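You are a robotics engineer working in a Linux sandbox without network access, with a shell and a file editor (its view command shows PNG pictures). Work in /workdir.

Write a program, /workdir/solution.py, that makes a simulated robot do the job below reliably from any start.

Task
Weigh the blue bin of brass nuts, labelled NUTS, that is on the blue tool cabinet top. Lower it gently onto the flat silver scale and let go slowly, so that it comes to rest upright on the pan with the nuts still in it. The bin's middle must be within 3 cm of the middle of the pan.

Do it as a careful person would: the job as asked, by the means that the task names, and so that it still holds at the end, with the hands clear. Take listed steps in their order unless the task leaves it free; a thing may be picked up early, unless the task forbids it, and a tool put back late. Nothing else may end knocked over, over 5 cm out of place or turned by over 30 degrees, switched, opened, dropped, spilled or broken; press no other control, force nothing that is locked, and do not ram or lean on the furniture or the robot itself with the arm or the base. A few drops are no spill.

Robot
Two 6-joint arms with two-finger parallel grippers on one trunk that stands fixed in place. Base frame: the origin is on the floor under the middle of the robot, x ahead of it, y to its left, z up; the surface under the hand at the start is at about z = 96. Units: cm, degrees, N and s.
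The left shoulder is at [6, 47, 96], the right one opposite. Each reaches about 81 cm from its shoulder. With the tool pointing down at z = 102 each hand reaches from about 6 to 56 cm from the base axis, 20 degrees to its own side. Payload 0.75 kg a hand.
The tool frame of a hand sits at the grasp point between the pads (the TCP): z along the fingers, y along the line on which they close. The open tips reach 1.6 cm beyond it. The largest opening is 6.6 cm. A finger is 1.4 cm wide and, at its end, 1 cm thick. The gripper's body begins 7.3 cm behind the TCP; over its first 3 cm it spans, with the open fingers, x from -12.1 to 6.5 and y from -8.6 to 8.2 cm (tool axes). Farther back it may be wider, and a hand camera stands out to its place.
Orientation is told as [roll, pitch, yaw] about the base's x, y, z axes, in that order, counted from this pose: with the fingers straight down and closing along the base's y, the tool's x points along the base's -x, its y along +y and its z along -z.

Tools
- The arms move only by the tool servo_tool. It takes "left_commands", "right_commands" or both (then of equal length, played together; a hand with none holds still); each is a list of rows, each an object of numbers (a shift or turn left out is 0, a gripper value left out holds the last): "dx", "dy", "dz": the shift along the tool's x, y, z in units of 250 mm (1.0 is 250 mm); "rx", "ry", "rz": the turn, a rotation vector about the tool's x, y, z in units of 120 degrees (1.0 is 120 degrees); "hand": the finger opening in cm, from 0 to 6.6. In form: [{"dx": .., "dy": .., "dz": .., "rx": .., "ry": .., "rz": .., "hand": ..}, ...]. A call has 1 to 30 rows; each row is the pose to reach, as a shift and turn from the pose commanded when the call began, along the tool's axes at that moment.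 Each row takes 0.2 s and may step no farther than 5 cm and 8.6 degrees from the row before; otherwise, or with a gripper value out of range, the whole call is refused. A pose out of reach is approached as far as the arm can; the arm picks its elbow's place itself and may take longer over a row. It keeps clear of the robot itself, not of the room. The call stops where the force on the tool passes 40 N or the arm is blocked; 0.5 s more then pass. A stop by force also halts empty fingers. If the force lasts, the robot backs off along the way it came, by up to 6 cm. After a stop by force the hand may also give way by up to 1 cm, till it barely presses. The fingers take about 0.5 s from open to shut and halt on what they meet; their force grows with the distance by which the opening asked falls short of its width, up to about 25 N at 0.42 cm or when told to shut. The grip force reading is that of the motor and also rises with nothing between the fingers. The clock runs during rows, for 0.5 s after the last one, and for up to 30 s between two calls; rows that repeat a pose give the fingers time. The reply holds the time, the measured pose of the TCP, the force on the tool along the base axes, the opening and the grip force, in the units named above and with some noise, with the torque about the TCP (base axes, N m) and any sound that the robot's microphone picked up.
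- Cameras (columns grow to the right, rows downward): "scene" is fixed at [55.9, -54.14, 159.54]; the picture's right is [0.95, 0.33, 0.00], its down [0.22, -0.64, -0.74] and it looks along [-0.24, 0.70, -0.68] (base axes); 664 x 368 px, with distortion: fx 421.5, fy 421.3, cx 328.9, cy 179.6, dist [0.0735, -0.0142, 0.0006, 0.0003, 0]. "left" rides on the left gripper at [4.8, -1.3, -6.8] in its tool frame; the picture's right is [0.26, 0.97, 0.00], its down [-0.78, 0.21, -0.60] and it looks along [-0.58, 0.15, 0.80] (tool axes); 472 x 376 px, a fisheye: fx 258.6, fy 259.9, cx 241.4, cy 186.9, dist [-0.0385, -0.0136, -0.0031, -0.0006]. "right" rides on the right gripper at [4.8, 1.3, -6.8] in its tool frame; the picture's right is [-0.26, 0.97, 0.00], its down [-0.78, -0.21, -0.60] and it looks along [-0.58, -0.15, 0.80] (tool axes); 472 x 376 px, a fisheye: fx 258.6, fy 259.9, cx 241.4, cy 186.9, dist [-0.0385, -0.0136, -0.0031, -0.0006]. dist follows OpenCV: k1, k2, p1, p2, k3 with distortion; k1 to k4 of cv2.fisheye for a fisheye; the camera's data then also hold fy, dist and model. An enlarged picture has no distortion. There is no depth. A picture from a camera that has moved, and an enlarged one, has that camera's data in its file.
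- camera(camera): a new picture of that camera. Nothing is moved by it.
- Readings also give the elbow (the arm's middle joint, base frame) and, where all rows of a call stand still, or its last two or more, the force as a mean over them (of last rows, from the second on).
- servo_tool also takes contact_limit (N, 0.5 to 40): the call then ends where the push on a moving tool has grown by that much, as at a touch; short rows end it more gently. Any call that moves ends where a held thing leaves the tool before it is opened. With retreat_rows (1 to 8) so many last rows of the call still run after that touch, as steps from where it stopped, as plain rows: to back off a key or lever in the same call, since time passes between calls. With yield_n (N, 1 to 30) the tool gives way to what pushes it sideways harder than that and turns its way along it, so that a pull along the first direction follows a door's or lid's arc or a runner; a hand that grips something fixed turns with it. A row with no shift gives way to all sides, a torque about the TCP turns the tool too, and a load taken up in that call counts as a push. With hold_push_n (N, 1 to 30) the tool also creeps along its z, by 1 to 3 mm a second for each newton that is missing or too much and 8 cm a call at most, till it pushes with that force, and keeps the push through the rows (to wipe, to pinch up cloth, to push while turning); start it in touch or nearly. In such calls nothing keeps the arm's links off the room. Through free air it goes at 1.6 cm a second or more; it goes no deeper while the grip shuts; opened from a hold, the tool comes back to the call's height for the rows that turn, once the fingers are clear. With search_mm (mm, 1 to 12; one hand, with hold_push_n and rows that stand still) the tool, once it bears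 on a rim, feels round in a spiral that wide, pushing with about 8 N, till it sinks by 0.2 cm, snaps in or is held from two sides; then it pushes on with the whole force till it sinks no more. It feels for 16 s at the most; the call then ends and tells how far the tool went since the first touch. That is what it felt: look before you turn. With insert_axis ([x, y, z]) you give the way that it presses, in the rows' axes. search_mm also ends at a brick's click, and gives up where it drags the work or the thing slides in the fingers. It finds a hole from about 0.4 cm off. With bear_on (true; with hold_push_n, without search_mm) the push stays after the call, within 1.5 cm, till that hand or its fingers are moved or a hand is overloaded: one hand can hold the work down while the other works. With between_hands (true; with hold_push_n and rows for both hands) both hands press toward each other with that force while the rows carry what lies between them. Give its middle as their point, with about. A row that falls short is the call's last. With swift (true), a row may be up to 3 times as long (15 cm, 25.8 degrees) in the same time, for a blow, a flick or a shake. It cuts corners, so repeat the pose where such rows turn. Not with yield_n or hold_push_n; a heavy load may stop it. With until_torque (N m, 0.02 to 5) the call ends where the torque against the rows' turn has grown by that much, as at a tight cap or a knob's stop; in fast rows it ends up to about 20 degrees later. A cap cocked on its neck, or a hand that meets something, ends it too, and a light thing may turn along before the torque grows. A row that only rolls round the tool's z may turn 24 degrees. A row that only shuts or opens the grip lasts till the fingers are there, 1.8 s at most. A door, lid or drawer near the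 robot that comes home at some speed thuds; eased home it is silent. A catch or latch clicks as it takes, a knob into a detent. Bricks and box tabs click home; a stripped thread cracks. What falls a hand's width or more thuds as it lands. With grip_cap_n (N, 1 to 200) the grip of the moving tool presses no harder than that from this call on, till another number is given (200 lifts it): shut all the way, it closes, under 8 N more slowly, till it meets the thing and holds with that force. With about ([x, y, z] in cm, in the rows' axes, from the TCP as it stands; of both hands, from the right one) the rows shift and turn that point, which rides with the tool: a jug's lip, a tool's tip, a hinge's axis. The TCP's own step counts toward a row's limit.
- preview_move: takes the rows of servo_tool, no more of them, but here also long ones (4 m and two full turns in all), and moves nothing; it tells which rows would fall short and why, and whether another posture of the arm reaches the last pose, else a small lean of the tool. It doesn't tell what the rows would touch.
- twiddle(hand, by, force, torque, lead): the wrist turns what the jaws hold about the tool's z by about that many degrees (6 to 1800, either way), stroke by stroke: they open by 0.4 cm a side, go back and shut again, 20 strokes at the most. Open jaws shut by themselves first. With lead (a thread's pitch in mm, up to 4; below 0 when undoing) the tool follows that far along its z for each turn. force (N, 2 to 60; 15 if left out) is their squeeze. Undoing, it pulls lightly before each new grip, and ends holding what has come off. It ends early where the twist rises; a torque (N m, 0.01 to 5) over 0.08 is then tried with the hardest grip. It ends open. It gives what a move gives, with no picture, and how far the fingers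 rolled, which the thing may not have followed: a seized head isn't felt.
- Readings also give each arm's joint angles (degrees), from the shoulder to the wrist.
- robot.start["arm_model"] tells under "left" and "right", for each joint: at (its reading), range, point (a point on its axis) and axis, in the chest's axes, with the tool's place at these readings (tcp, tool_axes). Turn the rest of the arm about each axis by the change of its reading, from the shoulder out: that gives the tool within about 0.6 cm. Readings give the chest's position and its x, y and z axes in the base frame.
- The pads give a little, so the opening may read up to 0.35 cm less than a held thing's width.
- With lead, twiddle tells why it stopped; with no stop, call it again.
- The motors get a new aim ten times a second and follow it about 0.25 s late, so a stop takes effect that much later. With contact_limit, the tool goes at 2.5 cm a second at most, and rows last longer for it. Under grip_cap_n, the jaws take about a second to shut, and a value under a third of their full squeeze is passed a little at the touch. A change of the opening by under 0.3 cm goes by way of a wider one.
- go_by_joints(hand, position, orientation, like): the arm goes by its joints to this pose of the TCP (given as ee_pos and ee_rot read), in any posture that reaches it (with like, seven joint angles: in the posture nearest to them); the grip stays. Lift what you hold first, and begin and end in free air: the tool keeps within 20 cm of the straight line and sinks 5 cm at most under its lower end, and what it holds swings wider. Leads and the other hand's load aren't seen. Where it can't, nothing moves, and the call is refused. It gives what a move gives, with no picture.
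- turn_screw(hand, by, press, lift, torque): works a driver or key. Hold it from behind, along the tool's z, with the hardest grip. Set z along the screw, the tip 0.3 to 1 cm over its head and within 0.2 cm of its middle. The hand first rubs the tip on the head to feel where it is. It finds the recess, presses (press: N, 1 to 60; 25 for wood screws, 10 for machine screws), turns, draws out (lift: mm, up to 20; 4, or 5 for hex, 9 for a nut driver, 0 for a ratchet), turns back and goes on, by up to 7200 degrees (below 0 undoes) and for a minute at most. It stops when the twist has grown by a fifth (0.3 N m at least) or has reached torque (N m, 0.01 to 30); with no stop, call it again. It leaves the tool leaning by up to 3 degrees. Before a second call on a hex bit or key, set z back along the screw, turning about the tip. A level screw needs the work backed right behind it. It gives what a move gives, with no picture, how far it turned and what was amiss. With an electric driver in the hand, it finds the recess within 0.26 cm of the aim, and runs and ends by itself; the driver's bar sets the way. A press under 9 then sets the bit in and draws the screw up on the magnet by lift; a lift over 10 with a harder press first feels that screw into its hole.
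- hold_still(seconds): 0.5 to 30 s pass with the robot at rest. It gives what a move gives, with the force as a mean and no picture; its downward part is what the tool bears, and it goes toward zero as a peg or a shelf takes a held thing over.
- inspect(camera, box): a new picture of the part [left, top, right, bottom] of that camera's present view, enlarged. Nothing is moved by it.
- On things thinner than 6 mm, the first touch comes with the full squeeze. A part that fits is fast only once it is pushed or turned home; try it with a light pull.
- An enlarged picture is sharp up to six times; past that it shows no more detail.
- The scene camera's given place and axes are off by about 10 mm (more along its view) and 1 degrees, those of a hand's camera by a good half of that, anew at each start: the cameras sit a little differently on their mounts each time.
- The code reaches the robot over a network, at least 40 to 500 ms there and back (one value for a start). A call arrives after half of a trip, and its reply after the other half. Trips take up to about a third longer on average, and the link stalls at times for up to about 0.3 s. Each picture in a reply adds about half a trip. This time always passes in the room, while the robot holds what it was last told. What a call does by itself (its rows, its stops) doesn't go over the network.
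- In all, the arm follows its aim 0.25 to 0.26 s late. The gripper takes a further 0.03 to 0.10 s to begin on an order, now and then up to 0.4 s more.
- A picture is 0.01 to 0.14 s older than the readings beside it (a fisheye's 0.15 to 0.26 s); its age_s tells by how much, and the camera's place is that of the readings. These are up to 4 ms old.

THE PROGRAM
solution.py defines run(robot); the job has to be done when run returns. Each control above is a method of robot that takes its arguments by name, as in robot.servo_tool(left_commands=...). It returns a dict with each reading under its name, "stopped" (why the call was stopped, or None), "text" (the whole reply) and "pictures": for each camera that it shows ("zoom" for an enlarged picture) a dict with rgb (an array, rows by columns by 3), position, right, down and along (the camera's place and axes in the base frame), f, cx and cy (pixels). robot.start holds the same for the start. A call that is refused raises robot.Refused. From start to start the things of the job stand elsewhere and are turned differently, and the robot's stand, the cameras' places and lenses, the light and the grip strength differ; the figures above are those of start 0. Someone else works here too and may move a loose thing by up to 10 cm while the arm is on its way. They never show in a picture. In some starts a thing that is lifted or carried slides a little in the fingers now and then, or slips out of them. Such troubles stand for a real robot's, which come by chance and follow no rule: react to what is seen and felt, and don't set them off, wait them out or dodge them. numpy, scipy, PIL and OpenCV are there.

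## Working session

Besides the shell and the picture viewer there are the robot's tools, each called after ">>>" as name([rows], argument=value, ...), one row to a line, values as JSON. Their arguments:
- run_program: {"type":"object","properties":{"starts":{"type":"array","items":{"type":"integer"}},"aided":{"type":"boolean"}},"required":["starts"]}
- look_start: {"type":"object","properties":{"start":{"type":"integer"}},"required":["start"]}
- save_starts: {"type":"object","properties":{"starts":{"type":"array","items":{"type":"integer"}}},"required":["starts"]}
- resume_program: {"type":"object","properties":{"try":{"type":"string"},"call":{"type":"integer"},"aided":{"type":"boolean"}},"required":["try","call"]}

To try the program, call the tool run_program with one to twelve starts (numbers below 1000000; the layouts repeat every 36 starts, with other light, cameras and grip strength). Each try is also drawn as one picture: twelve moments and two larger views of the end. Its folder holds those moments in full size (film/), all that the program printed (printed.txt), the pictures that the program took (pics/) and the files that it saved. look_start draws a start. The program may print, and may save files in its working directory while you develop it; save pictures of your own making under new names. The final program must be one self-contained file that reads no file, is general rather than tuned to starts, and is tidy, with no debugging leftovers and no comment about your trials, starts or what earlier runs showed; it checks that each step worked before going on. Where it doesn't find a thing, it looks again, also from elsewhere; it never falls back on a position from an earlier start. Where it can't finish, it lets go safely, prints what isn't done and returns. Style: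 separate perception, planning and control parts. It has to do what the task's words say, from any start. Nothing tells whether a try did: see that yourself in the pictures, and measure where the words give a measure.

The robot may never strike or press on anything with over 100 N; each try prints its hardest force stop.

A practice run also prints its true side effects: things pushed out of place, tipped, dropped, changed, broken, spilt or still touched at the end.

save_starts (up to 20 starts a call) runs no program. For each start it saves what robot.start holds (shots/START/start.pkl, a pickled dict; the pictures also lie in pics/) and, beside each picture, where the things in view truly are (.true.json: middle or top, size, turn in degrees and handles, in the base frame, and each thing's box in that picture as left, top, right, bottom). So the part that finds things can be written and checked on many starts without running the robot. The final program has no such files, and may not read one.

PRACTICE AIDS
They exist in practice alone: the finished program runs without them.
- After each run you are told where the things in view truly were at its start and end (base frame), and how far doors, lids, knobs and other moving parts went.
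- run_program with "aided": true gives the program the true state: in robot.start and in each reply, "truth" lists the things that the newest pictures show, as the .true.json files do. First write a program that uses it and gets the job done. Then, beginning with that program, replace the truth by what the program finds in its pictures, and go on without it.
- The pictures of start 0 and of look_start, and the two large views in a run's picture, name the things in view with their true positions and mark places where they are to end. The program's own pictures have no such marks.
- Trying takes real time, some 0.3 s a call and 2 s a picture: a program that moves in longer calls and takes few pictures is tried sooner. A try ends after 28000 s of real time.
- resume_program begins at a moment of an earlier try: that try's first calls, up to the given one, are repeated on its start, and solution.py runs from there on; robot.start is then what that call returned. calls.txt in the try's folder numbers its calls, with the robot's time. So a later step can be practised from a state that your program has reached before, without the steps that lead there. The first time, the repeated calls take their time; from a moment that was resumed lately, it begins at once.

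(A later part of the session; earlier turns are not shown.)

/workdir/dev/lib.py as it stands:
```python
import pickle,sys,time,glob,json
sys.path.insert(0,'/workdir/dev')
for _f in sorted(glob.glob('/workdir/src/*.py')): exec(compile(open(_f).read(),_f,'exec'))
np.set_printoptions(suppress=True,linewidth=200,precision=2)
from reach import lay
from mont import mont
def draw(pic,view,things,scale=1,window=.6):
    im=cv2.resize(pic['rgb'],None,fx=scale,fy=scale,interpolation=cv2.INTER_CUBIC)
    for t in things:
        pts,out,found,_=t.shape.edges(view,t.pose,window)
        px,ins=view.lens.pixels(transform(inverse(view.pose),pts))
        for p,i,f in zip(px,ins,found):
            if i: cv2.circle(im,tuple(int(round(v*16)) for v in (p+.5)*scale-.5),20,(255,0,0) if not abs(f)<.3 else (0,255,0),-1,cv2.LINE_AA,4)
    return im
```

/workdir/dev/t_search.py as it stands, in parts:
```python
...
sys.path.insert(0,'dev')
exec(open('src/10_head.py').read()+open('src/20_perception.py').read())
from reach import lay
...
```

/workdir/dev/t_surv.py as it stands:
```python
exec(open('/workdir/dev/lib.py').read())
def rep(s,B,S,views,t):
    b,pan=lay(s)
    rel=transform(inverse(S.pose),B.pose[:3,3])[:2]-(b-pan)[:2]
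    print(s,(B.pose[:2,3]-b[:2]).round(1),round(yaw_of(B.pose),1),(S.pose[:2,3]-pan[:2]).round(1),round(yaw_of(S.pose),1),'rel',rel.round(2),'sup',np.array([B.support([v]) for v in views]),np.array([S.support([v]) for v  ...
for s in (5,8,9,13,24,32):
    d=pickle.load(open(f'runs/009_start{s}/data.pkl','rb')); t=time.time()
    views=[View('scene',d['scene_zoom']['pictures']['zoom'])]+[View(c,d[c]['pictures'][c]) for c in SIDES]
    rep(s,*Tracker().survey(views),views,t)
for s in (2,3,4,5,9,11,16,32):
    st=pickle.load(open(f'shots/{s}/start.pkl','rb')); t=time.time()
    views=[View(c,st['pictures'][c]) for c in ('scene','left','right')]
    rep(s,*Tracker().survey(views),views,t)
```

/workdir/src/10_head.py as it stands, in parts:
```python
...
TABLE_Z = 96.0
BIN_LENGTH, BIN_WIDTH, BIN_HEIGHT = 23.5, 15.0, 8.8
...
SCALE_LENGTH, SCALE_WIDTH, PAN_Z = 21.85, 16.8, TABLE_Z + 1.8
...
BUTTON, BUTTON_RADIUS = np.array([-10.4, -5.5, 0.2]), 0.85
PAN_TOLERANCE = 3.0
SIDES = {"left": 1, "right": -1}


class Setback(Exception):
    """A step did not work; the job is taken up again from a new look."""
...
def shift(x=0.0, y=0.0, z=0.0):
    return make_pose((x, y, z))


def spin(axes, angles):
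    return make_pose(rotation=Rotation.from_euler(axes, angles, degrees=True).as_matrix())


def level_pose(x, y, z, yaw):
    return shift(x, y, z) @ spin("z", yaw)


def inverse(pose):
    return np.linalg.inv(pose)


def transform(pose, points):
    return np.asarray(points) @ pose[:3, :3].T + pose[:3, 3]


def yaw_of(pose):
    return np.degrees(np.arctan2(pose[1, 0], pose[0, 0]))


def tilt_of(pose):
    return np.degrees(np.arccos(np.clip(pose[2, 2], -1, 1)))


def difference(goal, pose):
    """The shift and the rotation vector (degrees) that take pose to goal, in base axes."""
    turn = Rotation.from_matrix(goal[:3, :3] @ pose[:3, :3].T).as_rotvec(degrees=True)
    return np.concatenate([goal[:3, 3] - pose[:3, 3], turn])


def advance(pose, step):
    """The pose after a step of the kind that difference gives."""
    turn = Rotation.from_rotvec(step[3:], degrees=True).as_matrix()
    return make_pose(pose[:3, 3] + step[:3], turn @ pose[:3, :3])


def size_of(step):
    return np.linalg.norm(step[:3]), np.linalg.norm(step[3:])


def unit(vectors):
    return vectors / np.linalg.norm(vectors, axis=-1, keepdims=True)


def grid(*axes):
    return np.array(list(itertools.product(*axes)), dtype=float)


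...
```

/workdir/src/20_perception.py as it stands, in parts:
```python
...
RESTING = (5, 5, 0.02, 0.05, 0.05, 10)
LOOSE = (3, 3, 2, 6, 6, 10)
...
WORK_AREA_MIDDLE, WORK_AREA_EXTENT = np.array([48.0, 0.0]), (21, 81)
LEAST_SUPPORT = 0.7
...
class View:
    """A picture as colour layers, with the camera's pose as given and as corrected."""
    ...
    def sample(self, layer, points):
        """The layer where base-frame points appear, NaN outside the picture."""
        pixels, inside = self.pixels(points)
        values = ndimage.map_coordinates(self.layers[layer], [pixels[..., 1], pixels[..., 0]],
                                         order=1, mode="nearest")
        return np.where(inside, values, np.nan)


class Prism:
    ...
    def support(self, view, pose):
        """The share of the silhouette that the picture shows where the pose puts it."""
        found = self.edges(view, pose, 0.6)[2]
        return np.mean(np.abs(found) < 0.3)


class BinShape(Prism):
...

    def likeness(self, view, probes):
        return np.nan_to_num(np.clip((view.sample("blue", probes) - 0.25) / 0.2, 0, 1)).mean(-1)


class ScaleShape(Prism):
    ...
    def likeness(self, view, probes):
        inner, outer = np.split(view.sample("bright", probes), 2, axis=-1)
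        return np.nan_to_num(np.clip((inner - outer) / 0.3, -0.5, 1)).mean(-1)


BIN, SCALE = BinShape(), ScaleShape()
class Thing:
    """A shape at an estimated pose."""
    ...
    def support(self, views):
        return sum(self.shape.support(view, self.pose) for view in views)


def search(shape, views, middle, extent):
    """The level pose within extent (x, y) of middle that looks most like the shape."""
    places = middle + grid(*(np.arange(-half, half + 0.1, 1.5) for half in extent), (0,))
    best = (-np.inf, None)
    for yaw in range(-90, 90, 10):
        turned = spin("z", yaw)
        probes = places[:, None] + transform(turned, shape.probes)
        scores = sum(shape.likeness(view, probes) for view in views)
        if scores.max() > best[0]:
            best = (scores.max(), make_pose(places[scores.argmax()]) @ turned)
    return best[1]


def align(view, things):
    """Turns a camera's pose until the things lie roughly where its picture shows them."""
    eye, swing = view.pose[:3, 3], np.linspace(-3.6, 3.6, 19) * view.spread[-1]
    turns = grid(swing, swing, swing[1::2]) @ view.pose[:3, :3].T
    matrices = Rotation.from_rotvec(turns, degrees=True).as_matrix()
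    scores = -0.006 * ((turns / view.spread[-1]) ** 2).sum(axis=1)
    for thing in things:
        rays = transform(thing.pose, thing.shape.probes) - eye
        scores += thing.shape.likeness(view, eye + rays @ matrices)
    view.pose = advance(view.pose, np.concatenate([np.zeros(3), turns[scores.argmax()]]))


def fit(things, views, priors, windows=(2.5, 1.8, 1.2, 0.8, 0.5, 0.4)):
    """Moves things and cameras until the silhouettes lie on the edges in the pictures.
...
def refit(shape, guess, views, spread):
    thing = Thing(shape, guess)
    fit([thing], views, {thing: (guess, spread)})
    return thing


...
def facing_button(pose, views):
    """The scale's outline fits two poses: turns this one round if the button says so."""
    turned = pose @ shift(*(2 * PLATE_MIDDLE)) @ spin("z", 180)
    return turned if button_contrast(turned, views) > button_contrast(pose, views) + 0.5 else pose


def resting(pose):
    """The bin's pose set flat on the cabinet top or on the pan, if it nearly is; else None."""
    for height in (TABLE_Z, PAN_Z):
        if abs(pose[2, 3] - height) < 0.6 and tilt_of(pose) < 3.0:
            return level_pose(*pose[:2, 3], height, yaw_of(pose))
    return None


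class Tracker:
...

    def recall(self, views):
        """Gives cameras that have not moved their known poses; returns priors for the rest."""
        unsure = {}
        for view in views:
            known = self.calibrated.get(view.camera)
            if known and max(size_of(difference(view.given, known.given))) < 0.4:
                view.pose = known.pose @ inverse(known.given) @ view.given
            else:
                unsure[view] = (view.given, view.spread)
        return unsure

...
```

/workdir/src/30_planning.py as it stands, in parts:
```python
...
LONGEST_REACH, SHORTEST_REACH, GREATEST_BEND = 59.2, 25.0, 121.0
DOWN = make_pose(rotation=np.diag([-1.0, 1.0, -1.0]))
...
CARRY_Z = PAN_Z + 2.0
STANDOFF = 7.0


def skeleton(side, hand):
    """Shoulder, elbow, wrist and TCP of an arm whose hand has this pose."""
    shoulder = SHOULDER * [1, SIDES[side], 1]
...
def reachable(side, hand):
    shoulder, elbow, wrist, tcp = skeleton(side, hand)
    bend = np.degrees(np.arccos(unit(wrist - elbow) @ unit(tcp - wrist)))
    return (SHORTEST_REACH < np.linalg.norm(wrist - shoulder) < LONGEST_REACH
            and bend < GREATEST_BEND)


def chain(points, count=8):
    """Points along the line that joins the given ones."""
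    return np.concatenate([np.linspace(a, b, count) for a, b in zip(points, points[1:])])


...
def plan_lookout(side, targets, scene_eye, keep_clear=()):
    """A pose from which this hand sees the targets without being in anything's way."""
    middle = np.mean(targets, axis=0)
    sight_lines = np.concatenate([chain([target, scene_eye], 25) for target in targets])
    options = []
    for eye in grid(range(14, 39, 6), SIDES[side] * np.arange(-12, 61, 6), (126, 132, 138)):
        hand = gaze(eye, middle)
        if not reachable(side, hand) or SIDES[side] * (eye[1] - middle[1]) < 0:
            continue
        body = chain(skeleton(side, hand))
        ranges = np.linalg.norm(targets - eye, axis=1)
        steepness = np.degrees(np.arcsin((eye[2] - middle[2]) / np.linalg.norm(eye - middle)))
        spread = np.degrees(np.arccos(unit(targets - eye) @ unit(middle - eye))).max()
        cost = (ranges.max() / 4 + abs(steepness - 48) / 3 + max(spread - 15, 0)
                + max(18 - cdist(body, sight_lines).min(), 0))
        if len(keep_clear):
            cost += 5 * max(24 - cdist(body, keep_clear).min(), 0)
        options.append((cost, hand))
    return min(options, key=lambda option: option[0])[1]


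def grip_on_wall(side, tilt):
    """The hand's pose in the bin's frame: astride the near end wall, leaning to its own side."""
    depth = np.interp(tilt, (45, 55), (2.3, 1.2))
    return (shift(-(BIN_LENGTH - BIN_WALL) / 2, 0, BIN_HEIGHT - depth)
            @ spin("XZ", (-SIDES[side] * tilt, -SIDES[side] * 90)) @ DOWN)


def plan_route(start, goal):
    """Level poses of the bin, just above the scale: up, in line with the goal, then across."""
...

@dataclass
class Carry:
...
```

```bash
cd /workdir && python3 - <<'E'
s=open('src/10_head.py').read()
s=s.replace('''    return np.array(list(itertools.product(*axes)), dtype=float)''','''    """Every combination of the axes' values, one to a row."""
    return np.stack(np.meshgrid(*axes, indexing="ij"), axis=-1).reshape(-1, len(axes))''')
s=s.replace('''SIDES = {"left": 1, "right": -1}
''','''SIDES = {"left": 1, "right": -1}
OTHER = {"left": "right", "right": "left"}
''')
s=s.replace('''def unit(vectors):''','''def near(goal, pose, tolerance):
    """Whether two poses agree within tolerance (cm, degrees)."""
    return bool(np.all(np.less(size_of(difference(goal, pose)), tolerance)))


def unit(vectors):''')
open('src/10_head.py','w').write(s)

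s=open('src/20_perception.py').read()
s=s.replace('''    def likeness(self, view, probes):
        return np.nan_to_num(np.clip((view.sample("blue", probes) - 0.25) / 0.2, 0, 1)).mean(-1)''','''    def likeness(self, values):
        return np.nan_to_num(np.clip((values - 0.25) / 0.2, 0, 1)).mean(axis=-1)''')
s=s.replace('''    def likeness(self, view, probes):
        inner, outer = np.split(view.sample("bright", probes), 2, axis=-1)
        return np.nan_to_num(np.clip((inner - outer) / 0.3, -0.5, 1)).mean(-1)''','''    def likeness(self, values):
        inner, outer = np.split(values, 2, axis=-1)
        return np.nan_to_num(np.clip((inner - outer) / 0.3, -0.5, 1)).mean(axis=-1)''')
a=s.index('def search('); b=s.index('def align(')
s=s[:a]+'''def search(shape, views, middle, extent, cell=0.5):
    """The level pose within extent (x, y) of middle that looks most like the shape."""
    heights, level = np.unique(shape.probes[:, 2], return_inverse=True)
    border = int(np.linalg.norm(shape.probes[:, :2], axis=1).max() / cell) + 1
    counts = [int(half / cell) for half in extent]
    axes = [np.arange(-count - border, count + border + 1) * cell for count in counts]
    lattice = (middle + grid(*axes, heights)).reshape(*map(len, axes), -1, 3)
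    maps = [view.sample(shape.layer, lattice) for view in views]
    places = border + grid(*(np.arange(0, 2 * count + 1, 3) for count in counts))
    best = (-np.inf, None)
    for yaw in range(-90, 90, 6):
        offsets = np.rint(transform(spin("z", yaw), shape.probes)[:, :2] / cell).astype(int)
        i, j = np.moveaxis(places[:, None] + offsets, -1, 0)
        scores = sum(shape.likeness(values[i, j, level]) for values in maps)
        if scores.max() > best[0]:
            x, y, _ = lattice[(*places[scores.argmax()], 0)]
            best = (scores.max(), level_pose(x, y, middle[2], yaw))
    return best[1]


'''+s[b:]
s=s.replace("scores += thing.shape.likeness(view, eye + rays @ matrices)","scores += thing.shape.likeness(view.sample(thing.shape.layer, eye + rays @ matrices))")
a=s.index('def resting(')
s=s[:a]+'''def shows_nuts(pose, views):
    """Whether brass is seen on the floor of the bin at this pose."""
    floor = transform(pose, grid(np.arange(-10, 10.1, 0.5), np.arange(-6, 6.1, 0.5), (1.2,)))
    return any(np.sum(view.sample("brass", floor) > 0.15) >= 4 for view in views)


class Tracker:
    """Keeps the poses of the bin and the scale, and of the cameras that have stayed put."""

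    def __init__(self):
        self.bin = self.scale = None
        self.calibrated = {}

    def recall(self, views):
        """Gives cameras that have not moved their known poses; returns priors for the rest."""
        unsure = {}
        for view in views:
            known = self.calibrated.get(view.camera)
            if known and near(view.given, known.given, (0.4, 0.5)):
                view.pose = known.pose @ inverse(known.given) @ view.given
            else:
                unsure[view] = (view.given, view.spread)
        return unsure

    def find_scale(self, views, middle, extent):
        """The scale where it was last seen, unless the pictures plainly have it elsewhere."""
        found = refit(SCALE, search(SCALE, views, [*middle, PAN_Z], extent), views, RESTING)
        if self.scale and found.support(views) < self.scale.support(views) + 0.25 * len(views):
            return self.scale
        return Thing(SCALE, facing_button(found.pose, views))

    def survey(self, views):
        """Looks for both things in the whole work area and corrects the cameras by them."""
        unsure = self.recall(views)
        spread = LOOSE if self.scale else RESTING
        middle, extent, things = WORK_AREA_MIDDLE, WORK_AREA_EXTENT, []
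        for _ in range(2):
            things[:1] = [Thing(BIN, search(BIN, views, [*middle, TABLE_Z], extent))]
            priors = {things[0]: (things[0].pose, spread), **unsure}
            for view in unsure:
                align(view, things)
            fit(things, views, priors)
            things[1:] = [self.find_scale(views, WORK_AREA_MIDDLE, WORK_AREA_EXTENT)]
            if things[1] is not self.scale:
                priors[things[1]] = (things[1].pose, RESTING)
            fit(things, views, priors)
            middle, extent = things[0].pose[:2, 3], (6, 6)
        if any(thing is not self.scale and thing.support(views) < LEAST_SUPPORT
               for thing in things):
            return False
        self.bin, self.scale = things
        self.calibrated = {view.camera: view for view in views}
        return True

    def follow(self, views, expected):
        """Finds the bin near its expected pose with the cameras that have stayed put."""
        unsure = self.recall(views)
        views = [view for view in views if view not in unsure]
        guesses = expected, search(BIN, views, expected[:3, 3], (12, 12))
        options = [refit(BIN, guess, views, LOOSE) for guess in guesses]
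        best = max(options, key=lambda option: option.support(views) + 0.1 * (option is options[0]))
        if best.support(views) < LEAST_SUPPORT / 2:
            return False
        self.bin, self.scale = best, self.find_scale(views, self.scale.pose[:2, 3], (12, 12))
        return True
'''
open('src/20_perception.py','w').write(s)

s=open('src/30_planning.py').read()
s=s.replace('''STANDOFF = 7.0
''','''STANDOFF = 7.0
# Set down square, the bin would press the tare button; turned and shifted, its corner clears it.
LANDING = level_pose(0.4, 1.5, 0.0, -14.0)
PARKING_DISTANCE = 19.0
''')
s=s.replace('''def chain(points''','''def within_reach(side, hand):
    """The pose, drawn toward the shoulder if the stretched arm would fall short of it."""
    shoulder, _, wrist, _ = skeleton(side, hand)
    excess = max(np.linalg.norm(wrist - shoulder) - LONGEST_REACH - 1.0, 0)
    return shift(*(excess * unit(shoulder - wrist))) @ hand


def chain(points''')
a=s.index('@dataclass')
s=s[:a]+'''def facing_away(pose):
    """The bin is alike at both ends: of its two poses, the one with x away from the robot."""
    return pose if pose[0, 0] >= 0 else pose @ spin("z", 180)


def settled(pose):
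    """The bin's pose set flat on the cabinet top or on the pan, if it nearly is so."""
    for height in (TABLE_Z, PAN_Z):
        if abs(pose[2, 3] - height) < 0.6 and tilt_of(pose) < 3.0:
            return level_pose(*pose[:2, 3], height, yaw_of(pose))
    return pose


def corner_heights(pose):
    corners = grid((-1, 1), (-1, 1), (0,)) * [BIN_LENGTH / 2, BIN_WIDTH / 2, 0]
    return transform(pose, corners)[:, 2]


@dataclass
class Carry:
    side: str
    grip: np.ndarray
    start: np.ndarray
    goal: np.ndarray

    def sweep(self):
        """Points that the carrying arm passes through."""
        hands = [shift(z=rise) @ pose @ self.grip
                 for pose in (self.start, self.goal) for rise in (0, STANDOFF)]
        return np.concatenate([chain(skeleton(self.side, hand)) for hand in hands])


def plan_carry(start, goal):
    """The arm and grip that take the bin from start to goal with the least lean, if any."""
    poses = [start, goal, shift(z=STANDOFF - 1.0) @ start, *plan_route(start, goal)]
    for tilt, side in itertools.product(range(15, 55, 3), SIDES):
        grip = grip_on_wall(side, tilt)
        if all(reachable(side, pose @ grip) for pose in poses):
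            return Carry(side, grip, start, goal)
    return None


def plan_job(bin_pose, scale_pose):
    """A carry onto the pan or, if no one arm can do that, to a place beside the scale."""
    start = facing_away(settled(bin_pose))
    carry = plan_carry(start, facing_away(scale_pose @ LANDING))
    if carry is None and abs(start[1, 3] - scale_pose[1, 3]) > PARKING_DISTANCE + 2:
        beside = scale_pose[1, 3] + np.copysign(PARKING_DISTANCE, start[1, 3] - scale_pose[1, 3])
        carry = plan_carry(start, level_pose(scale_pose[0, 3], beside, TABLE_Z, 0))
    return carry


@dataclass
class Lookouts:
    poses: dict
    targets: np.ndarray

    def suit(self, carry, targets):
        """Whether the free hand can watch this carry from its lookout without hindering it."""
        watcher = OTHER[carry.side]
        body = chain(skeleton(watcher, self.poses[watcher]))
        return (cdist(body, carry.sweep()).min() > 18
                and np.linalg.norm(targets - self.targets, axis=1).max() < 12)


def plan_lookouts(targets, scene_eye, carry=None):
    """Lookouts for both hands, the free hand's clear of the carry if one is planned."""
    holder, sweep = (carry.side, carry.sweep()) if carry else ("left", ())
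    watcher = OTHER[holder]
    poses = {watcher: plan_lookout(watcher, targets, scene_eye, sweep)}
    poses[holder] = plan_lookout(holder, targets, scene_eye,
                                 chain(skeleton(watcher, poses[watcher])))
    return Lookouts(poses, targets)


def faults(bin_pose, scale_pose):
    """What keeps the bin's place from being the one asked for."""
    x, y, z = transform(inverse(scale_pose), bin_pose[:3, 3])
    button = transform(inverse(bin_pose) @ scale_pose, BUTTON)
    beyond = np.maximum(np.abs(button[:2]) - [BIN_LENGTH / 2, BIN_WIDTH / 2], 0)
    checks = {
        "the bin does not stand upright on the pan": abs(z) > 0.8 or tilt_of(bin_pose) > 4,
        "the bin is not in the middle of the pan": np.hypot(x, y) > PAN_TOLERANCE - 0.4,
        "the bin stands on the tare button": np.linalg.norm(beyond) < BUTTON_RADIUS / 2,
    }
    return [fault for fault, applies in checks.items() if applies]
'''
s=s.replace('''        if not reachable(side, hand) or SIDES[side] * (eye[1] - middle[1]) < 0:
            continue''','''        if not reachable(side, hand):
            continue''').replace('''                + max(18 - cdist(body, sight_lines).min(), 0))''','''                + max(18 - cdist(body, sight_lines).min(), 0)
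                + 2 * max(SIDES[side] * (middle[1] - eye[1]), 0))''')
open('src/30_planning.py','w').write(s)
E
cat > src/40_control.py <<'E'


# ----------------------------------------------------------------- control

TRAVEL, CAREFUL, CREEP = 3.5, 1.2, 0.2
WIDE_OPEN, ON_WALL = 6.6, (0.1, 0.9)
HOVER = 1.3
GRIP_SAG = 3.0
SEARCH_SPOTS = ((46, 0), (46, 35), (46, -35))
ATTEMPTS = 8


class Link:
    """The robot, with the readings of its latest reply."""

    def __init__(self, robot):
        self.robot, self.readings = robot, dict(robot.start)

    def call(self, control, **arguments):
        try:
            reply = getattr(self.robot, control)(**arguments)
        except self.robot.Refused as refusal:
            raise Setback(f"{control} was refused ({refusal})") from refusal
        self.readings.update(reply)
        return reply


class Arm:
    """One arm. Its joints are soft, so every move is reckoned from the measured pose."""

    def __init__(self, link, side):
        self.link, self.side = link, side
        self.aim = self.pose

    def reading(self, name):
        return self.link.readings[f"{self.side}_{name}"]

    @property
    def pose(self):
        return shift(*self.reading("ee_pos")) @ spin("xyz", self.reading("ee_rot")) @ DOWN

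    @property
    def holding(self):
        return ON_WALL[0] < self.reading("width") < ON_WALL[1]

    def play(self, aims, openings):
        rows = []
        for aim, opening in zip(aims, openings):
            values = difference(inverse(self.aim) @ aim, np.eye(4)) / np.repeat([25, 120], 3)
            rows.append(dict(zip(("dx", "dy", "dz", "rx", "ry", "rz"), values.tolist())))
            if opening is not None:
                rows[-1]["hand"] = float(opening)
        reply = self.link.call("servo_tool", **{f"{self.side}_commands": rows})
        if reply["stopped"]:
            self.aim = self.pose
            raise Setback(f"the {self.side} arm was stopped ({reply['stopped']})")
        self.aim = aims[-1]

    def nudge(self, step, pace):
        """Changes the aim by step, easing in and out, by at most pace cm a row."""
        step = difference(within_reach(self.side, advance(self.aim, step)), self.aim)
        distance, angle = size_of(step)
        count = int(np.pi / 2 * max(distance / pace, angle / min(3 * pace, 5.5))) + 1
        parts = (1 - np.cos(np.linspace(0, np.pi, count + 1)[1:])) / 2
        aims = [advance(self.aim, step * part) for part in (*parts, 1.0)]
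        for first in range(0, len(aims), 30):
            self.play(aims[first:first + 30], itertools.repeat(None))

    def move(self, goal, pace, tolerance=(3.0, 6.0), tries=4):
        """Goes to goal and corrects what is left, until it is within tolerance (cm, degrees)."""
        for _ in range(tries):
            if near(goal, self.pose, tolerance):
                return
            self.nudge(difference(goal, self.pose), pace)

    def set_fingers(self, *openings):
        self.play([self.aim] * len(openings), openings)

    def pinch(self):
        """Shuts the fingers slowly, so that they do not jerk the bin."""
        self.set_fingers(*np.linspace(WIDE_OPEN, 0, 19)[1:], 0, 0)

    def release(self):
        """Eases the grip first, then opens slowly."""
        self.set_fingers(*np.repeat([0.32, 0.65, 1.0], 4), *np.linspace(1.4, WIDE_OPEN, 14))

    def touch_down(self, step=0.4):
        """Sinks along a straight line until the hand no longer follows its aim."""
        line, slack = self.pose, 3.0
        for _ in range(40):
            height = self.pose[2, 3]
            correction = 0.5 * difference(line, self.pose) * (slack > 0.9)
            correction[2] = -step
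            self.nudge(correction, CREEP)
            slack = 1.1 if height - self.pose[2, 3] > 0.4 * step else slack - step
            if slack < 0:
                return
        raise Setback("nothing bore the bin as it was lowered")

    def withdraw(self):
        """Draws the open fingers straight up out of the bin."""
        start = self.pose
        for rise in (STANDOFF / 3, STANDOFF):
            self.move(shift(z=rise) @ start, CAREFUL, (1.0, 3.0), tries=2)


class Job:
    """Looks, carries the bin and looks again, until it stands on the pan."""

    def __init__(self, robot):
        self.link = Link(robot)
        self.arms = {side: Arm(self.link, side) for side in SIDES}
        self.start_views = [View(*item) for item in robot.start["pictures"].items()]
        self.overview = View("scene", robot.start["pictures"]["scene"])
        self.tracker = Tracker()
        self.lookouts = None
        self.in_hand = None

    def look(self, sides, targets=None):
        """Pictures from these hands and from the scene camera, that one enlarged on targets."""
        views = [View(side, self.link.call("camera", camera=side)["pictures"][side])
                 for side in sides]
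        size = self.overview.lens.size
        box = np.array([(0, 0), size])
        if targets is not None:
            space = targets[:, None] + grid((-19, 19), (-16, 16), (-3, 9))
            pixels = self.overview.pixels(space.reshape(-1, 3))[0]
            box = np.clip([pixels.min(axis=0), pixels.max(axis=0)], 0, size)
        if np.all(box[1] - box[0] > 40) and np.all(box[1] - box[0] < size):
            reply = self.link.call("inspect", camera="scene", box=box.astype(int).ravel().tolist())
            return [*views, View("scene", reply["pictures"]["zoom"])]
        return [*views, View("scene", self.link.call("camera", camera="scene")["pictures"]["scene"])]

    def choose_lookouts(self, tracker):
        carry = plan_job(tracker.bin.pose, tracker.scale.pose)
        self.lookouts = plan_lookouts(tracker.places(), self.overview.pose[:3, 3], carry)

    def take_lookouts(self):
        """Sends first the hand whose lookout lies farther from the other hand."""
        def room(side):
            return size_of(difference(self.lookouts.poses[side], self.arms[OTHER[side]].pose))[0]

        for side in sorted(SIDES, key=room, reverse=True):
            self.arms[side].move(self.lookouts.poses[side], TRAVEL)

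    def survey(self):
        """Finds the bin and the scale, from other lookouts if need be; returns the pictures."""
        if self.lookouts is None:
            glance = Tracker()
            if glance.survey(self.start_views):
                self.choose_lookouts(glance)
        if self.lookouts:
            self.take_lookouts()
            views = self.look(SIDES, self.lookouts.targets)
            if self.tracker.survey(views):
                return views
        for x, y in SEARCH_SPOTS:
            targets = np.array([(x, y + 12, PAN_Z), (x, y - 12, PAN_Z)])
            self.lookouts = plan_lookouts(targets, self.overview.pose[:3, 3])
            self.take_lookouts()
            views = self.look(SIDES)
            if self.tracker.survey(views):
                return views
        raise Setback("the bin and the scale were not both found")

    def watch(self, carry, expected):
        """The bin's pose as the free hand and the scene camera see it."""
        targets = np.array([expected[:3, 3], self.tracker.scale.pose[:3, 3]])
        if not self.tracker.follow(self.look([OTHER[carry.side]], targets), expected):
            raise Setback("the bin is out of sight")
        return facing_away(self.tracker.bin.pose)

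    def grasp(self, arm, carry):
        hand = carry.start @ carry.grip
        for rise, pace, tolerance in ((STANDOFF, TRAVEL, (0.6, 2.0)), (0.0, CAREFUL, (0.35, 1.5))):
            arm.move(shift(z=rise) @ hand, pace, tolerance)
            if not near(self.watch(carry, carry.start), carry.start, (1.2, 5.0)):
                raise Setback("the bin has been moved")
        if not near(hand, arm.pose, (1.2, 5.0)):
            raise Setback("the hand did not get to the bin's wall")
        arm.pinch()
        if not arm.holding:
            raise Setback("the fingers missed the bin's wall")
        self.in_hand = inverse(arm.pose) @ self.watch(carry, carry.start)

    def check_hold(self, arm, carry):
        """Sees how the bin hangs in the hand now, and returns its pose."""
        if not arm.holding:
            raise Setback("the bin has slipped out")
        seen = self.watch(carry, arm.pose @ self.in_hand)
        self.in_hand = inverse(arm.pose) @ seen
        if not near(seen @ carry.grip, arm.pose, (3.5, 22.0)):
            raise Setback("the bin has slid too far in the fingers")
        return seen

    def steer(self, arm, carry, pose, tolerance):
        """Brings the held bin to pose, and returns where it is seen then."""
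        arm.move(pose @ inverse(self.in_hand), CAREFUL, tolerance, tries=6)
        return self.check_hold(arm, carry)

    def convey(self, arm, carry):
        """Takes the bin along its route, never going on while a corner hangs low."""
        route = plan_route(carry.start, carry.goal)
        self.in_hand = self.in_hand @ spin("y", GRIP_SAG)
        for pose in route[:-1]:
            for _ in range(4):
                if corner_heights(self.steer(arm, carry, pose, (0.6, 1.5))).min() > PAN_Z + 1.0:
                    break
            else:
                raise Setback("the bin could not be kept clear of the scale")

    def set_down(self, arm, carry):
        hover = shift(z=HOVER) @ carry.goal @ spin("y", 1.0)
        for _ in range(6):
            if not near(self.steer(arm, carry, hover, (0.25, 1.0)), hover, (0.45, 1.8)):
                continue
            arm.touch_down()
            seen = self.check_hold(arm, carry)
            if near(seen, carry.goal, (0.9, 3.0)) and tilt_of(seen) < 2.0:
                arm.release()
                arm.withdraw()
                return
        raise Setback("the bin could not be seated at its goal")

    def let_go(self):
        """Sets down whatever a hand holds and brings the hands up clear of it."""
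        for arm in self.arms.values():
            steps = [arm.touch_down] if arm.holding else []
            if arm.reading("width") < WIDE_OPEN - 1:
                steps.append(arm.release)
            if arm.pose[2, 3] < CARRY_Z + BIN_HEIGHT + 2:
                steps.append(arm.withdraw)
            for step in steps:
                try:
                    step()
                except Setback as setback:
                    print(f"While letting go: {setback}.")

    def attempt(self):
        """Looks; if the bin is not in its place, moves it. Returns whether it was."""
        views = self.survey()
        bin_pose, scale_pose = self.tracker.bin.pose, self.tracker.scale.pose
        self.undone = faults(bin_pose, scale_pose)
        if not self.undone:
            self.undone = [] if shows_nuts(bin_pose, views) else ["no nuts are seen in the bin"]
            return True
        carry = plan_job(bin_pose, scale_pose)
        if carry is None:
            raise Setback("neither arm can carry the bin from where it stands")
        if not self.lookouts.suit(carry, self.tracker.places()):
            self.choose_lookouts(self.tracker)
            return False
        arm = self.arms[carry.side]
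        self.grasp(arm, carry)
        self.convey(arm, carry)
        self.set_down(arm, carry)
        return False

    def run(self):
        self.undone = ["the bin has not been found"]
        for _ in range(ATTEMPTS):
            try:
                if self.attempt():
                    break
            except Setback as setback:
                print(f"Setback: {setback}.")
                self.let_go()
        if self.undone:
            print(f"Not done: {'; '.join(self.undone)}.")
        else:
            print("The bin stands on the pan with its nuts, and the hands are clear.")


def run(robot):
    Job(robot).run()
E
python3 - <<'E'
s=open('/workdir/src/20_perception.py').read()
s=s.replace('''    def recall(self, views):''','''    def places(self):
        return np.array([self.bin.pose[:3, 3], self.scale.pose[:3, 3]])

    def recall(self, views):''')
open('/workdir/src/20_perception.py','w').write(s)
E
cat > dev/wrap.py <<'E'


# ---- development logging (not part of the final program)
import pickle, time, traceback
np.set_printoptions(suppress=True, linewidth=220, precision=2)
LOG, REC, T0 = [], [], time.time()
def _thing(r, name):
    for t in r.get('truth', []):
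        if t['name'] == name: return t
def _fmt(p):
    return '%s %s' % (p[:3, 3].round(2), Rotation.from_matrix(p[:3, :3]).as_euler('xyz', degrees=True).round(1))
TRUTH = {}
def _truth():
    b, p = TRUTH.get('blue parts bin'), TRUTH.get('kitchen scale pan')
    return (b and (b['centre'], round(b['yaw'] + 90), b['tilt'], b['foot_top_z'][0])), (p and (p['top'], round(p['yaw'] + 90)))
_call = Link.call
def call(self, control, **kw):
    r = _call(self, control, **kw)
    for t in r.get('truth', []): TRUTH[t['name']] = t
    if control == 'servo_tool':
        k = list(kw)[0].split('_')[0]
        ex = [l for l in r['text'].split('\n') if not l.startswith(('left', 'right', 'chest', 'time'))]
        LOG.append(f"  {r['time']} {k[0]} n{len(kw[k + '_commands'])} {r[k + '_ee_pos']} {r[k + '_ee_rot']} w {r[k + '_width']} {r[k + '_finger_force']} T {_truth()[0]} {ex or ''}")
    return r
Link.call = call
_vi = View.__init__
def vi(self, camera, picture):
    _vi(self, camera, picture); self.picture = picture
View.__init__ = vi
def _spy(name):
    f = getattr(Tracker, name)
    def g(self, views, *a):
        t = time.process_time(); ok = f(self, views, *a)
        REC.append(dict(kind=name, pics=[(v.camera, v.picture) for v in views], poses=[v.pose for v in views], args=a, ok=ok, truth=dict(TRUTH), bin=self.bin and self.bin.pose, scale=self.scale and self.scale.pose))
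        line = f"#{len(REC) - 1} {name} ok={ok} {time.process_time() - t:.1f}s"
        if self.bin:
            rel = inverse(self.scale.pose) @ self.bin.pose
            line += f" bin {_fmt(self.bin.pose)} scale {self.scale.pose[:2, 3].round(2)} {yaw_of(self.scale.pose):.1f} sup {np.array([self.bin.support([v]) for v in views])} {np.array([self.scale.support([v]) for v in views])}"
            b, p = _truth()
            if b and p:
                tr = transform(inverse(level_pose(*p[0], p[1])), b[0])
                line += f" ERR {(transform(rel, [0, 0, 4.4]) - tr).round(2)} {yaw_of(rel) - b[1] + p[1]:.1f} {tilt_of(rel) - b[2]:.1f} pan {p}"
        LOG.append(line)
        return ok
    setattr(Tracker, name, g)
_spy('survey'); _spy('follow')
def _mark(cls, name):
    f = getattr(cls, name)
    def g(self, *a, **k):
        LOG.append(f'== {name}' + (f' {a[1].side} tilt {tilt_of(a[1].grip @ DOWN):.0f} goal {_fmt(a[1].goal)}' if name == 'grasp' else ''))
        try: return f(self, *a, **k)
        except Setback as e:
            LOG.append(f'!! {name}: {e}'); raise
    setattr(cls, name, g)
for n in ('survey', 'grasp', 'convey', 'set_down', 'let_go'): _mark(Job, n)
for n in ('touch_down', 'release', 'withdraw', 'pinch'): _mark(Arm, n)
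_run = run
def run(robot):
    for t in robot.start.get('truth', []): TRUTH[t['name']] = t
    try: _run(robot)
    finally:
        open('log.txt', 'w').write('\n'.join(LOG) + f'\nreal {time.time() - T0:.0f}s\n')
        pickle.dump(REC, open('rec.pkl', 'wb'))
E
cat > dev/build.sh <<'E'
cd /workdir; if [ "$1" = final ]; then cat src/*.py > solution.py; else cat src/*.py dev/wrap.py > solution.py; fi; python3 -m pyflakes solution.py 2>/dev/null; wc -l solution.py
E
sed -i 's/rep(s,\*Tracker().survey(views),views,t)/T=Tracker(); rep(s,T.bin,T.scale,views,t) if T.survey(views) else print(s,"no")/' dev/t_surv.py; python3 dev/t_surv.py; sh dev/build.sh
```

```text
5 [ 0.7 -0.3] -0.3 [ 0.6 -0.2] -0.2 rel [ 0.07 -0.12] sup [1.   1.   0.78] [0.73 0.93 0.78] t 4.6
8 [-0.3 -0. ] 0.1 [-0.4 -0. ] 0.0 rel [0.14 0.01] sup [1.   0.88 0.95] [1.   0.59 1.  ] t 4.5
9 [-0.1  1.1] -0.2 [-0.4  1.2] -0.0 rel [ 0.29 -0.16] sup [1.   0.99 0.78] [0.58 0.92 1.  ] t 4.4
13 [0.  0.3] -0.7 [-0.3  0.5] -0.3 rel [ 0.21 -0.27] sup [1.   0.83 0.63] [0.86 0.96 0.89] t 4.3
24 [-0.3  0.4] -0.4 [-0.5  0.2] -0.3 rel [0.1  0.18] sup [0.97 0.54 0.89] [1.   0.65 1.  ] t 4.7
32 [0.6 0. ] -0.2 [ 0.5 -0. ] -0.0 rel [0.08 0.05] sup [0.61 0.93 0.84] [0.97 0.65 1.  ] t 4.6
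2 [ 0.8 -0.9] -0.2 [ 0.6 -0.7] 0.3 rel [ 0.32 -0.21] sup [0.74 0.91 0.16] [0.74 0.22 0.92] t 4.3
3 [0.2 0. ] -0.6 [0.1 0.4] 0.3 rel [ 0.21 -0.42] sup [0.74 0.5  0.  ] [1.   0.22 0.  ] t 4.4
4 no
5 [ 0.5 -0.6] -1.2 [ 0.5 -0.4] 0.2 rel [ 0.13 -0.21] sup [0.82 0.   0.2 ] [0.96 0.   1.  ] t 3.9
9 no
11 [0.6 2.1] 1.8 [1.7 2.1] 2.3 rel [ 0.44 -0.05] sup [0.96 0.12 0.  ] [1.   0.   0.26] t 3.3
16 [-0.9  0.4] -0.5 [-1.3  0.8] -0.6 rel [ 0.15 -0.37] sup [0.98 0.09 0.  ] [0.96 0.   1.  ] t 4.1
32 [ 0.6 -0.4] 0.5 [ 0.6 -0.4] -0.3 rel [-0.01  0.04] sup [0.61 0.8  0.26] [0.97 0.2  0.85] t 3.7
947 solution.py
```

>>> run_program(starts=[0,13,9], aided=true)

```text
start 0: the program ran to its end; ended at 271 s after 147 calls; force stops 0; side effects: none; picture: runs/010_start0/film.png
truly, at the start (base frame, cm): blue parts bin middle [39.0, 18.5, 100.4], turned -90.0 degrees; kitchen scale pan top [41.8, -14.4, 97.8], turned -90.0 degrees; brass thumb nut middle [31.4, 16.2, 97.2], turned -80.0 degrees; kitchen scale tare button middle [31.4, -19.9, 97.9], slid to -0.0 (shut 0.0, open 0.2); brass thumb nut middle [35.0, 19.4, 97.2], turned -85.0 degrees; kitchen scale middle [40.0, -14.4, 96.9], turned -90.0 degrees; brass thumb nut middle [39.1, 21.2, 97.2], turned -96.0 degrees; top blue tool cabinet drawer middle [38.1, -7.0, 84.1], slid to 0.0 (shut 0.0, open 37.5); rubber stamp middle [50.0, -27.4, 99.9], turned -80.0 degrees; paint brush middle [39.0, 36.0, 90.8], turned -10.0 degrees; seal offcut middle [60.4, -11.4, 96.7], turned -90.0 degrees; marker pen middle [60.0, 18.6, 96.9], turned -78.0 degrees; scrap tin middle [62.0, -11.4, 99.0], turned -90.0 degrees; seal offcut middle [62.0, -11.4, 96.7], turned -84.0 degrees; seal offcut middle [63.6,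 -11.4, 96.7], turned -78.0 degrees; ink pad middle [62.0, -26.4, 96.8], turned -90.0 degrees
truly, at the end (base frame, cm): blue parts bin middle [42.3, -13.1, 102.2], turned -105.0 degrees; kitchen scale pan top [41.8, -14.4, 97.8], turned -90.0 degrees; lid middle [62.0, 40.0, 116.0], turned -90.0 degrees; kitchen scale tare button middle [31.4, -19.9, 97.9], slid to -0.0 (shut 0.0, open 0.2); brass thumb nut middle [33.9, -13.0, 99.0], turned -91.0 degrees; brass thumb nut middle [38.8, -11.2, 99.0], turned -100.0 degrees; kitchen scale middle [40.0, -14.4, 96.9], turned -90.0 degrees; rubber stamp middle [50.0, -27.4, 99.9], turned -80.0 degrees; brass thumb nut middle [44.5, -11.9, 99.0], turned -117.0 degrees; paint brush middle [39.0, 36.0, 90.8], turned -10.0 degrees; measuring jug middle [38.0, 54.0, 97.2], turned -70.0 degrees; distilled water jug middle [62.0, 40.0, 103.4], turned -90.0 degrees; marker pen middle [60.0, 18.6, 96.9], turned -78.0 degrees
truly, parts that move: kitchen scale tare button slides from 0 (shut) to 2 (open) mm: -0 at the start, -0 to -0 on the way, -0 at the end; top blue tool cabinet drawer slides from 0 (shut) to 375 (open) mm: 0 at the start, 0 to 0 on the way, 0 at the end; second blue tool cabinet drawer slides from 0 (shut) to 375 (open) mm: 0 at the start, 0 to 0 on the way, 0 at the end
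Setback: the bin has been moved.
Setback: the bin has been moved.
Setback: the bin has been moved.
Setback: the left arm was stopped (stopped in row 10 (left hand): the held thing left the tool; the commanded pose is now the measured one).
The bin stands on the pan with its nuts, and the hands are clear.

start 13: the program ran to its end; ended at 100 s after 56 calls; force stops 0; side effects: none; picture: runs/010_start13/film.png
truly, at the start (base frame, cm): blue parts bin middle [50.1, 19.8, 100.4], turned -90.0 degrees; kitchen scale pan top [51.8, -10.1, 97.8], turned -90.0 degrees; kitchen scale tare button middle [41.4, -15.6, 97.9], slid to -0.0 (shut 0.0, open 0.2); kitchen scale middle [50.0, -10.1, 96.9], turned -90.0 degrees; measuring jug middle [48.0, 59.0, 97.2], turned -70.0 degrees; top blue tool cabinet drawer middle [48.1, -2.0, 84.1], slid to 0.0 (shut 0.0, open 37.5); rubber stamp middle [60.0, -23.1, 99.9], turned -80.0 degrees; brass thumb nut middle [46.1, 20.7, 97.2], turned -85.0 degrees; paint brush middle [49.0, 41.0, 90.8], turned -10.0 degrees
truly, at the end (base frame, cm): blue parts bin middle [52.1, -9.0, 102.2], turned -104.0 degrees; kitchen scale pan top [51.8, -10.1, 97.8], turned -90.0 degrees; kitchen scale tare button middle [41.4, -15.6, 97.9], slid to -0.0 (shut 0.0, open 0.2); brass thumb nut middle [48.6, -7.0, 99.0], turned -97.0 degrees; kitchen scale middle [50.0, -10.1, 96.9], turned -90.0 degrees; rubber stamp middle [60.0, -23.1, 99.9], turned -80.0 degrees; brass thumb nut middle [53.0, -5.7, 99.0], turned -106.0 degrees
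truly, parts that move: kitchen scale tare button slides from 0 (shut) to 2 (open) mm: -0 at the start, -0 to -0 on the way, -0 at the end; top blue tool cabinet drawer slides from 0 (shut) to 375 (open) mm: 0 at the start, 0 to 0 on the way, 0 at the end; second blue tool cabinet drawer slides from 0 (shut) to 375 (open) mm: 0 at the start, 0 to 0 on the way, 0 at the end
The bin stands on the pan with its nuts, and the hands are clear.

start 9: the program ran to its end; ended at 117 s after 78 calls; force stops 0; side effects: none; picture: runs/010_start9/film.png
truly, at the start (base frame, cm): blue parts bin middle [43.6, 4.9, 100.4], turned -90.0 degrees; kitchen scale pan top [41.8, -31.1, 97.8], turned -90.0 degrees; measuring jug middle [38.0, 44.0, 97.2], turned -70.0 degrees; kitchen scale tare button middle [31.4, -36.6, 97.9], slid to -0.0 (shut 0.0, open 0.2); kitchen scale middle [40.0, -31.1, 96.9], turned -90.0 degrees; brass thumb nut middle [36.0, 2.6, 97.2], turned -80.0 degrees; top blue tool cabinet drawer middle [38.1, -17.0, 84.1], slid to 0.0 (shut 0.0, open 37.5); paint brush middle [39.0, 26.0, 90.8], turned -10.0 degrees; rubber stamp middle [50.0, -44.1, 99.9], turned -80.0 degrees; lid middle [62.0, 30.0, 116.0], turned -90.0 degrees; lid middle [64.0, 47.5, 100.6], turned -90.0 degrees; blue polishing cloth middle [50.3, 65.3, 90.1]; distilled water jug middle [62.0, 30.0, 103.4], turned -90.0 degrees; scrap tin middle [62.0, -28.1, 99.0], turned -90.0 degrees; parts wash tub middle [64.0, 47.5, 95.4], turned -90.0 degrees; ink pad middle [62.0, -43.1, 96.8], turned -90.0 degrees
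truly, at the end (base frame, cm): blue parts bin middle [41.6, -28.5, 102.2], turned -105.0 degrees; kitchen scale pan top [41.8, -31.1, 97.8], turned -90.0 degrees; brass thumb nut middle [33.8, -28.7, 99.0], turned -95.0 degrees; brass thumb nut middle [38.2, -26.7, 99.0], turned -100.0 degrees; brass thumb nut middle [42.6, -26.0, 99.0], turned -111.0 degrees; kitchen scale middle [40.0, -31.1, 96.9], turned -90.0 degrees; kitchen scale tare button middle [31.4, -36.6, 97.9], slid to -0.0 (shut 0.0, open 0.2); paint brush middle [39.0, 26.0, 90.8], turned -10.0 degrees; rubber stamp middle [50.0, -44.1, 99.9], turned -80.0 degrees; scrap tin middle [62.0, -28.1, 99.0], turned -90.0 degrees; top blue tool cabinet drawer middle [38.1, -17.0, 84.1], slid to 0.0 (shut 0.0, open 37.5)
truly, parts that move: kitchen scale tare button slides from 0 (shut) to 2 (open) mm: -0 at the start, -0 to -0 on the way, -0 at the end; top blue tool cabinet drawer slides from 0 (shut) to 375 (open) mm: 0 at the start, 0 to 0 on the way, 0 at the end; second blue tool cabinet drawer slides from 0 (shut) to 375 (open) mm: 0 at the start, 0 to 0 on the way, 0 at the end
The bin stands on the pan with its nuts, and the hands are clear.
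```

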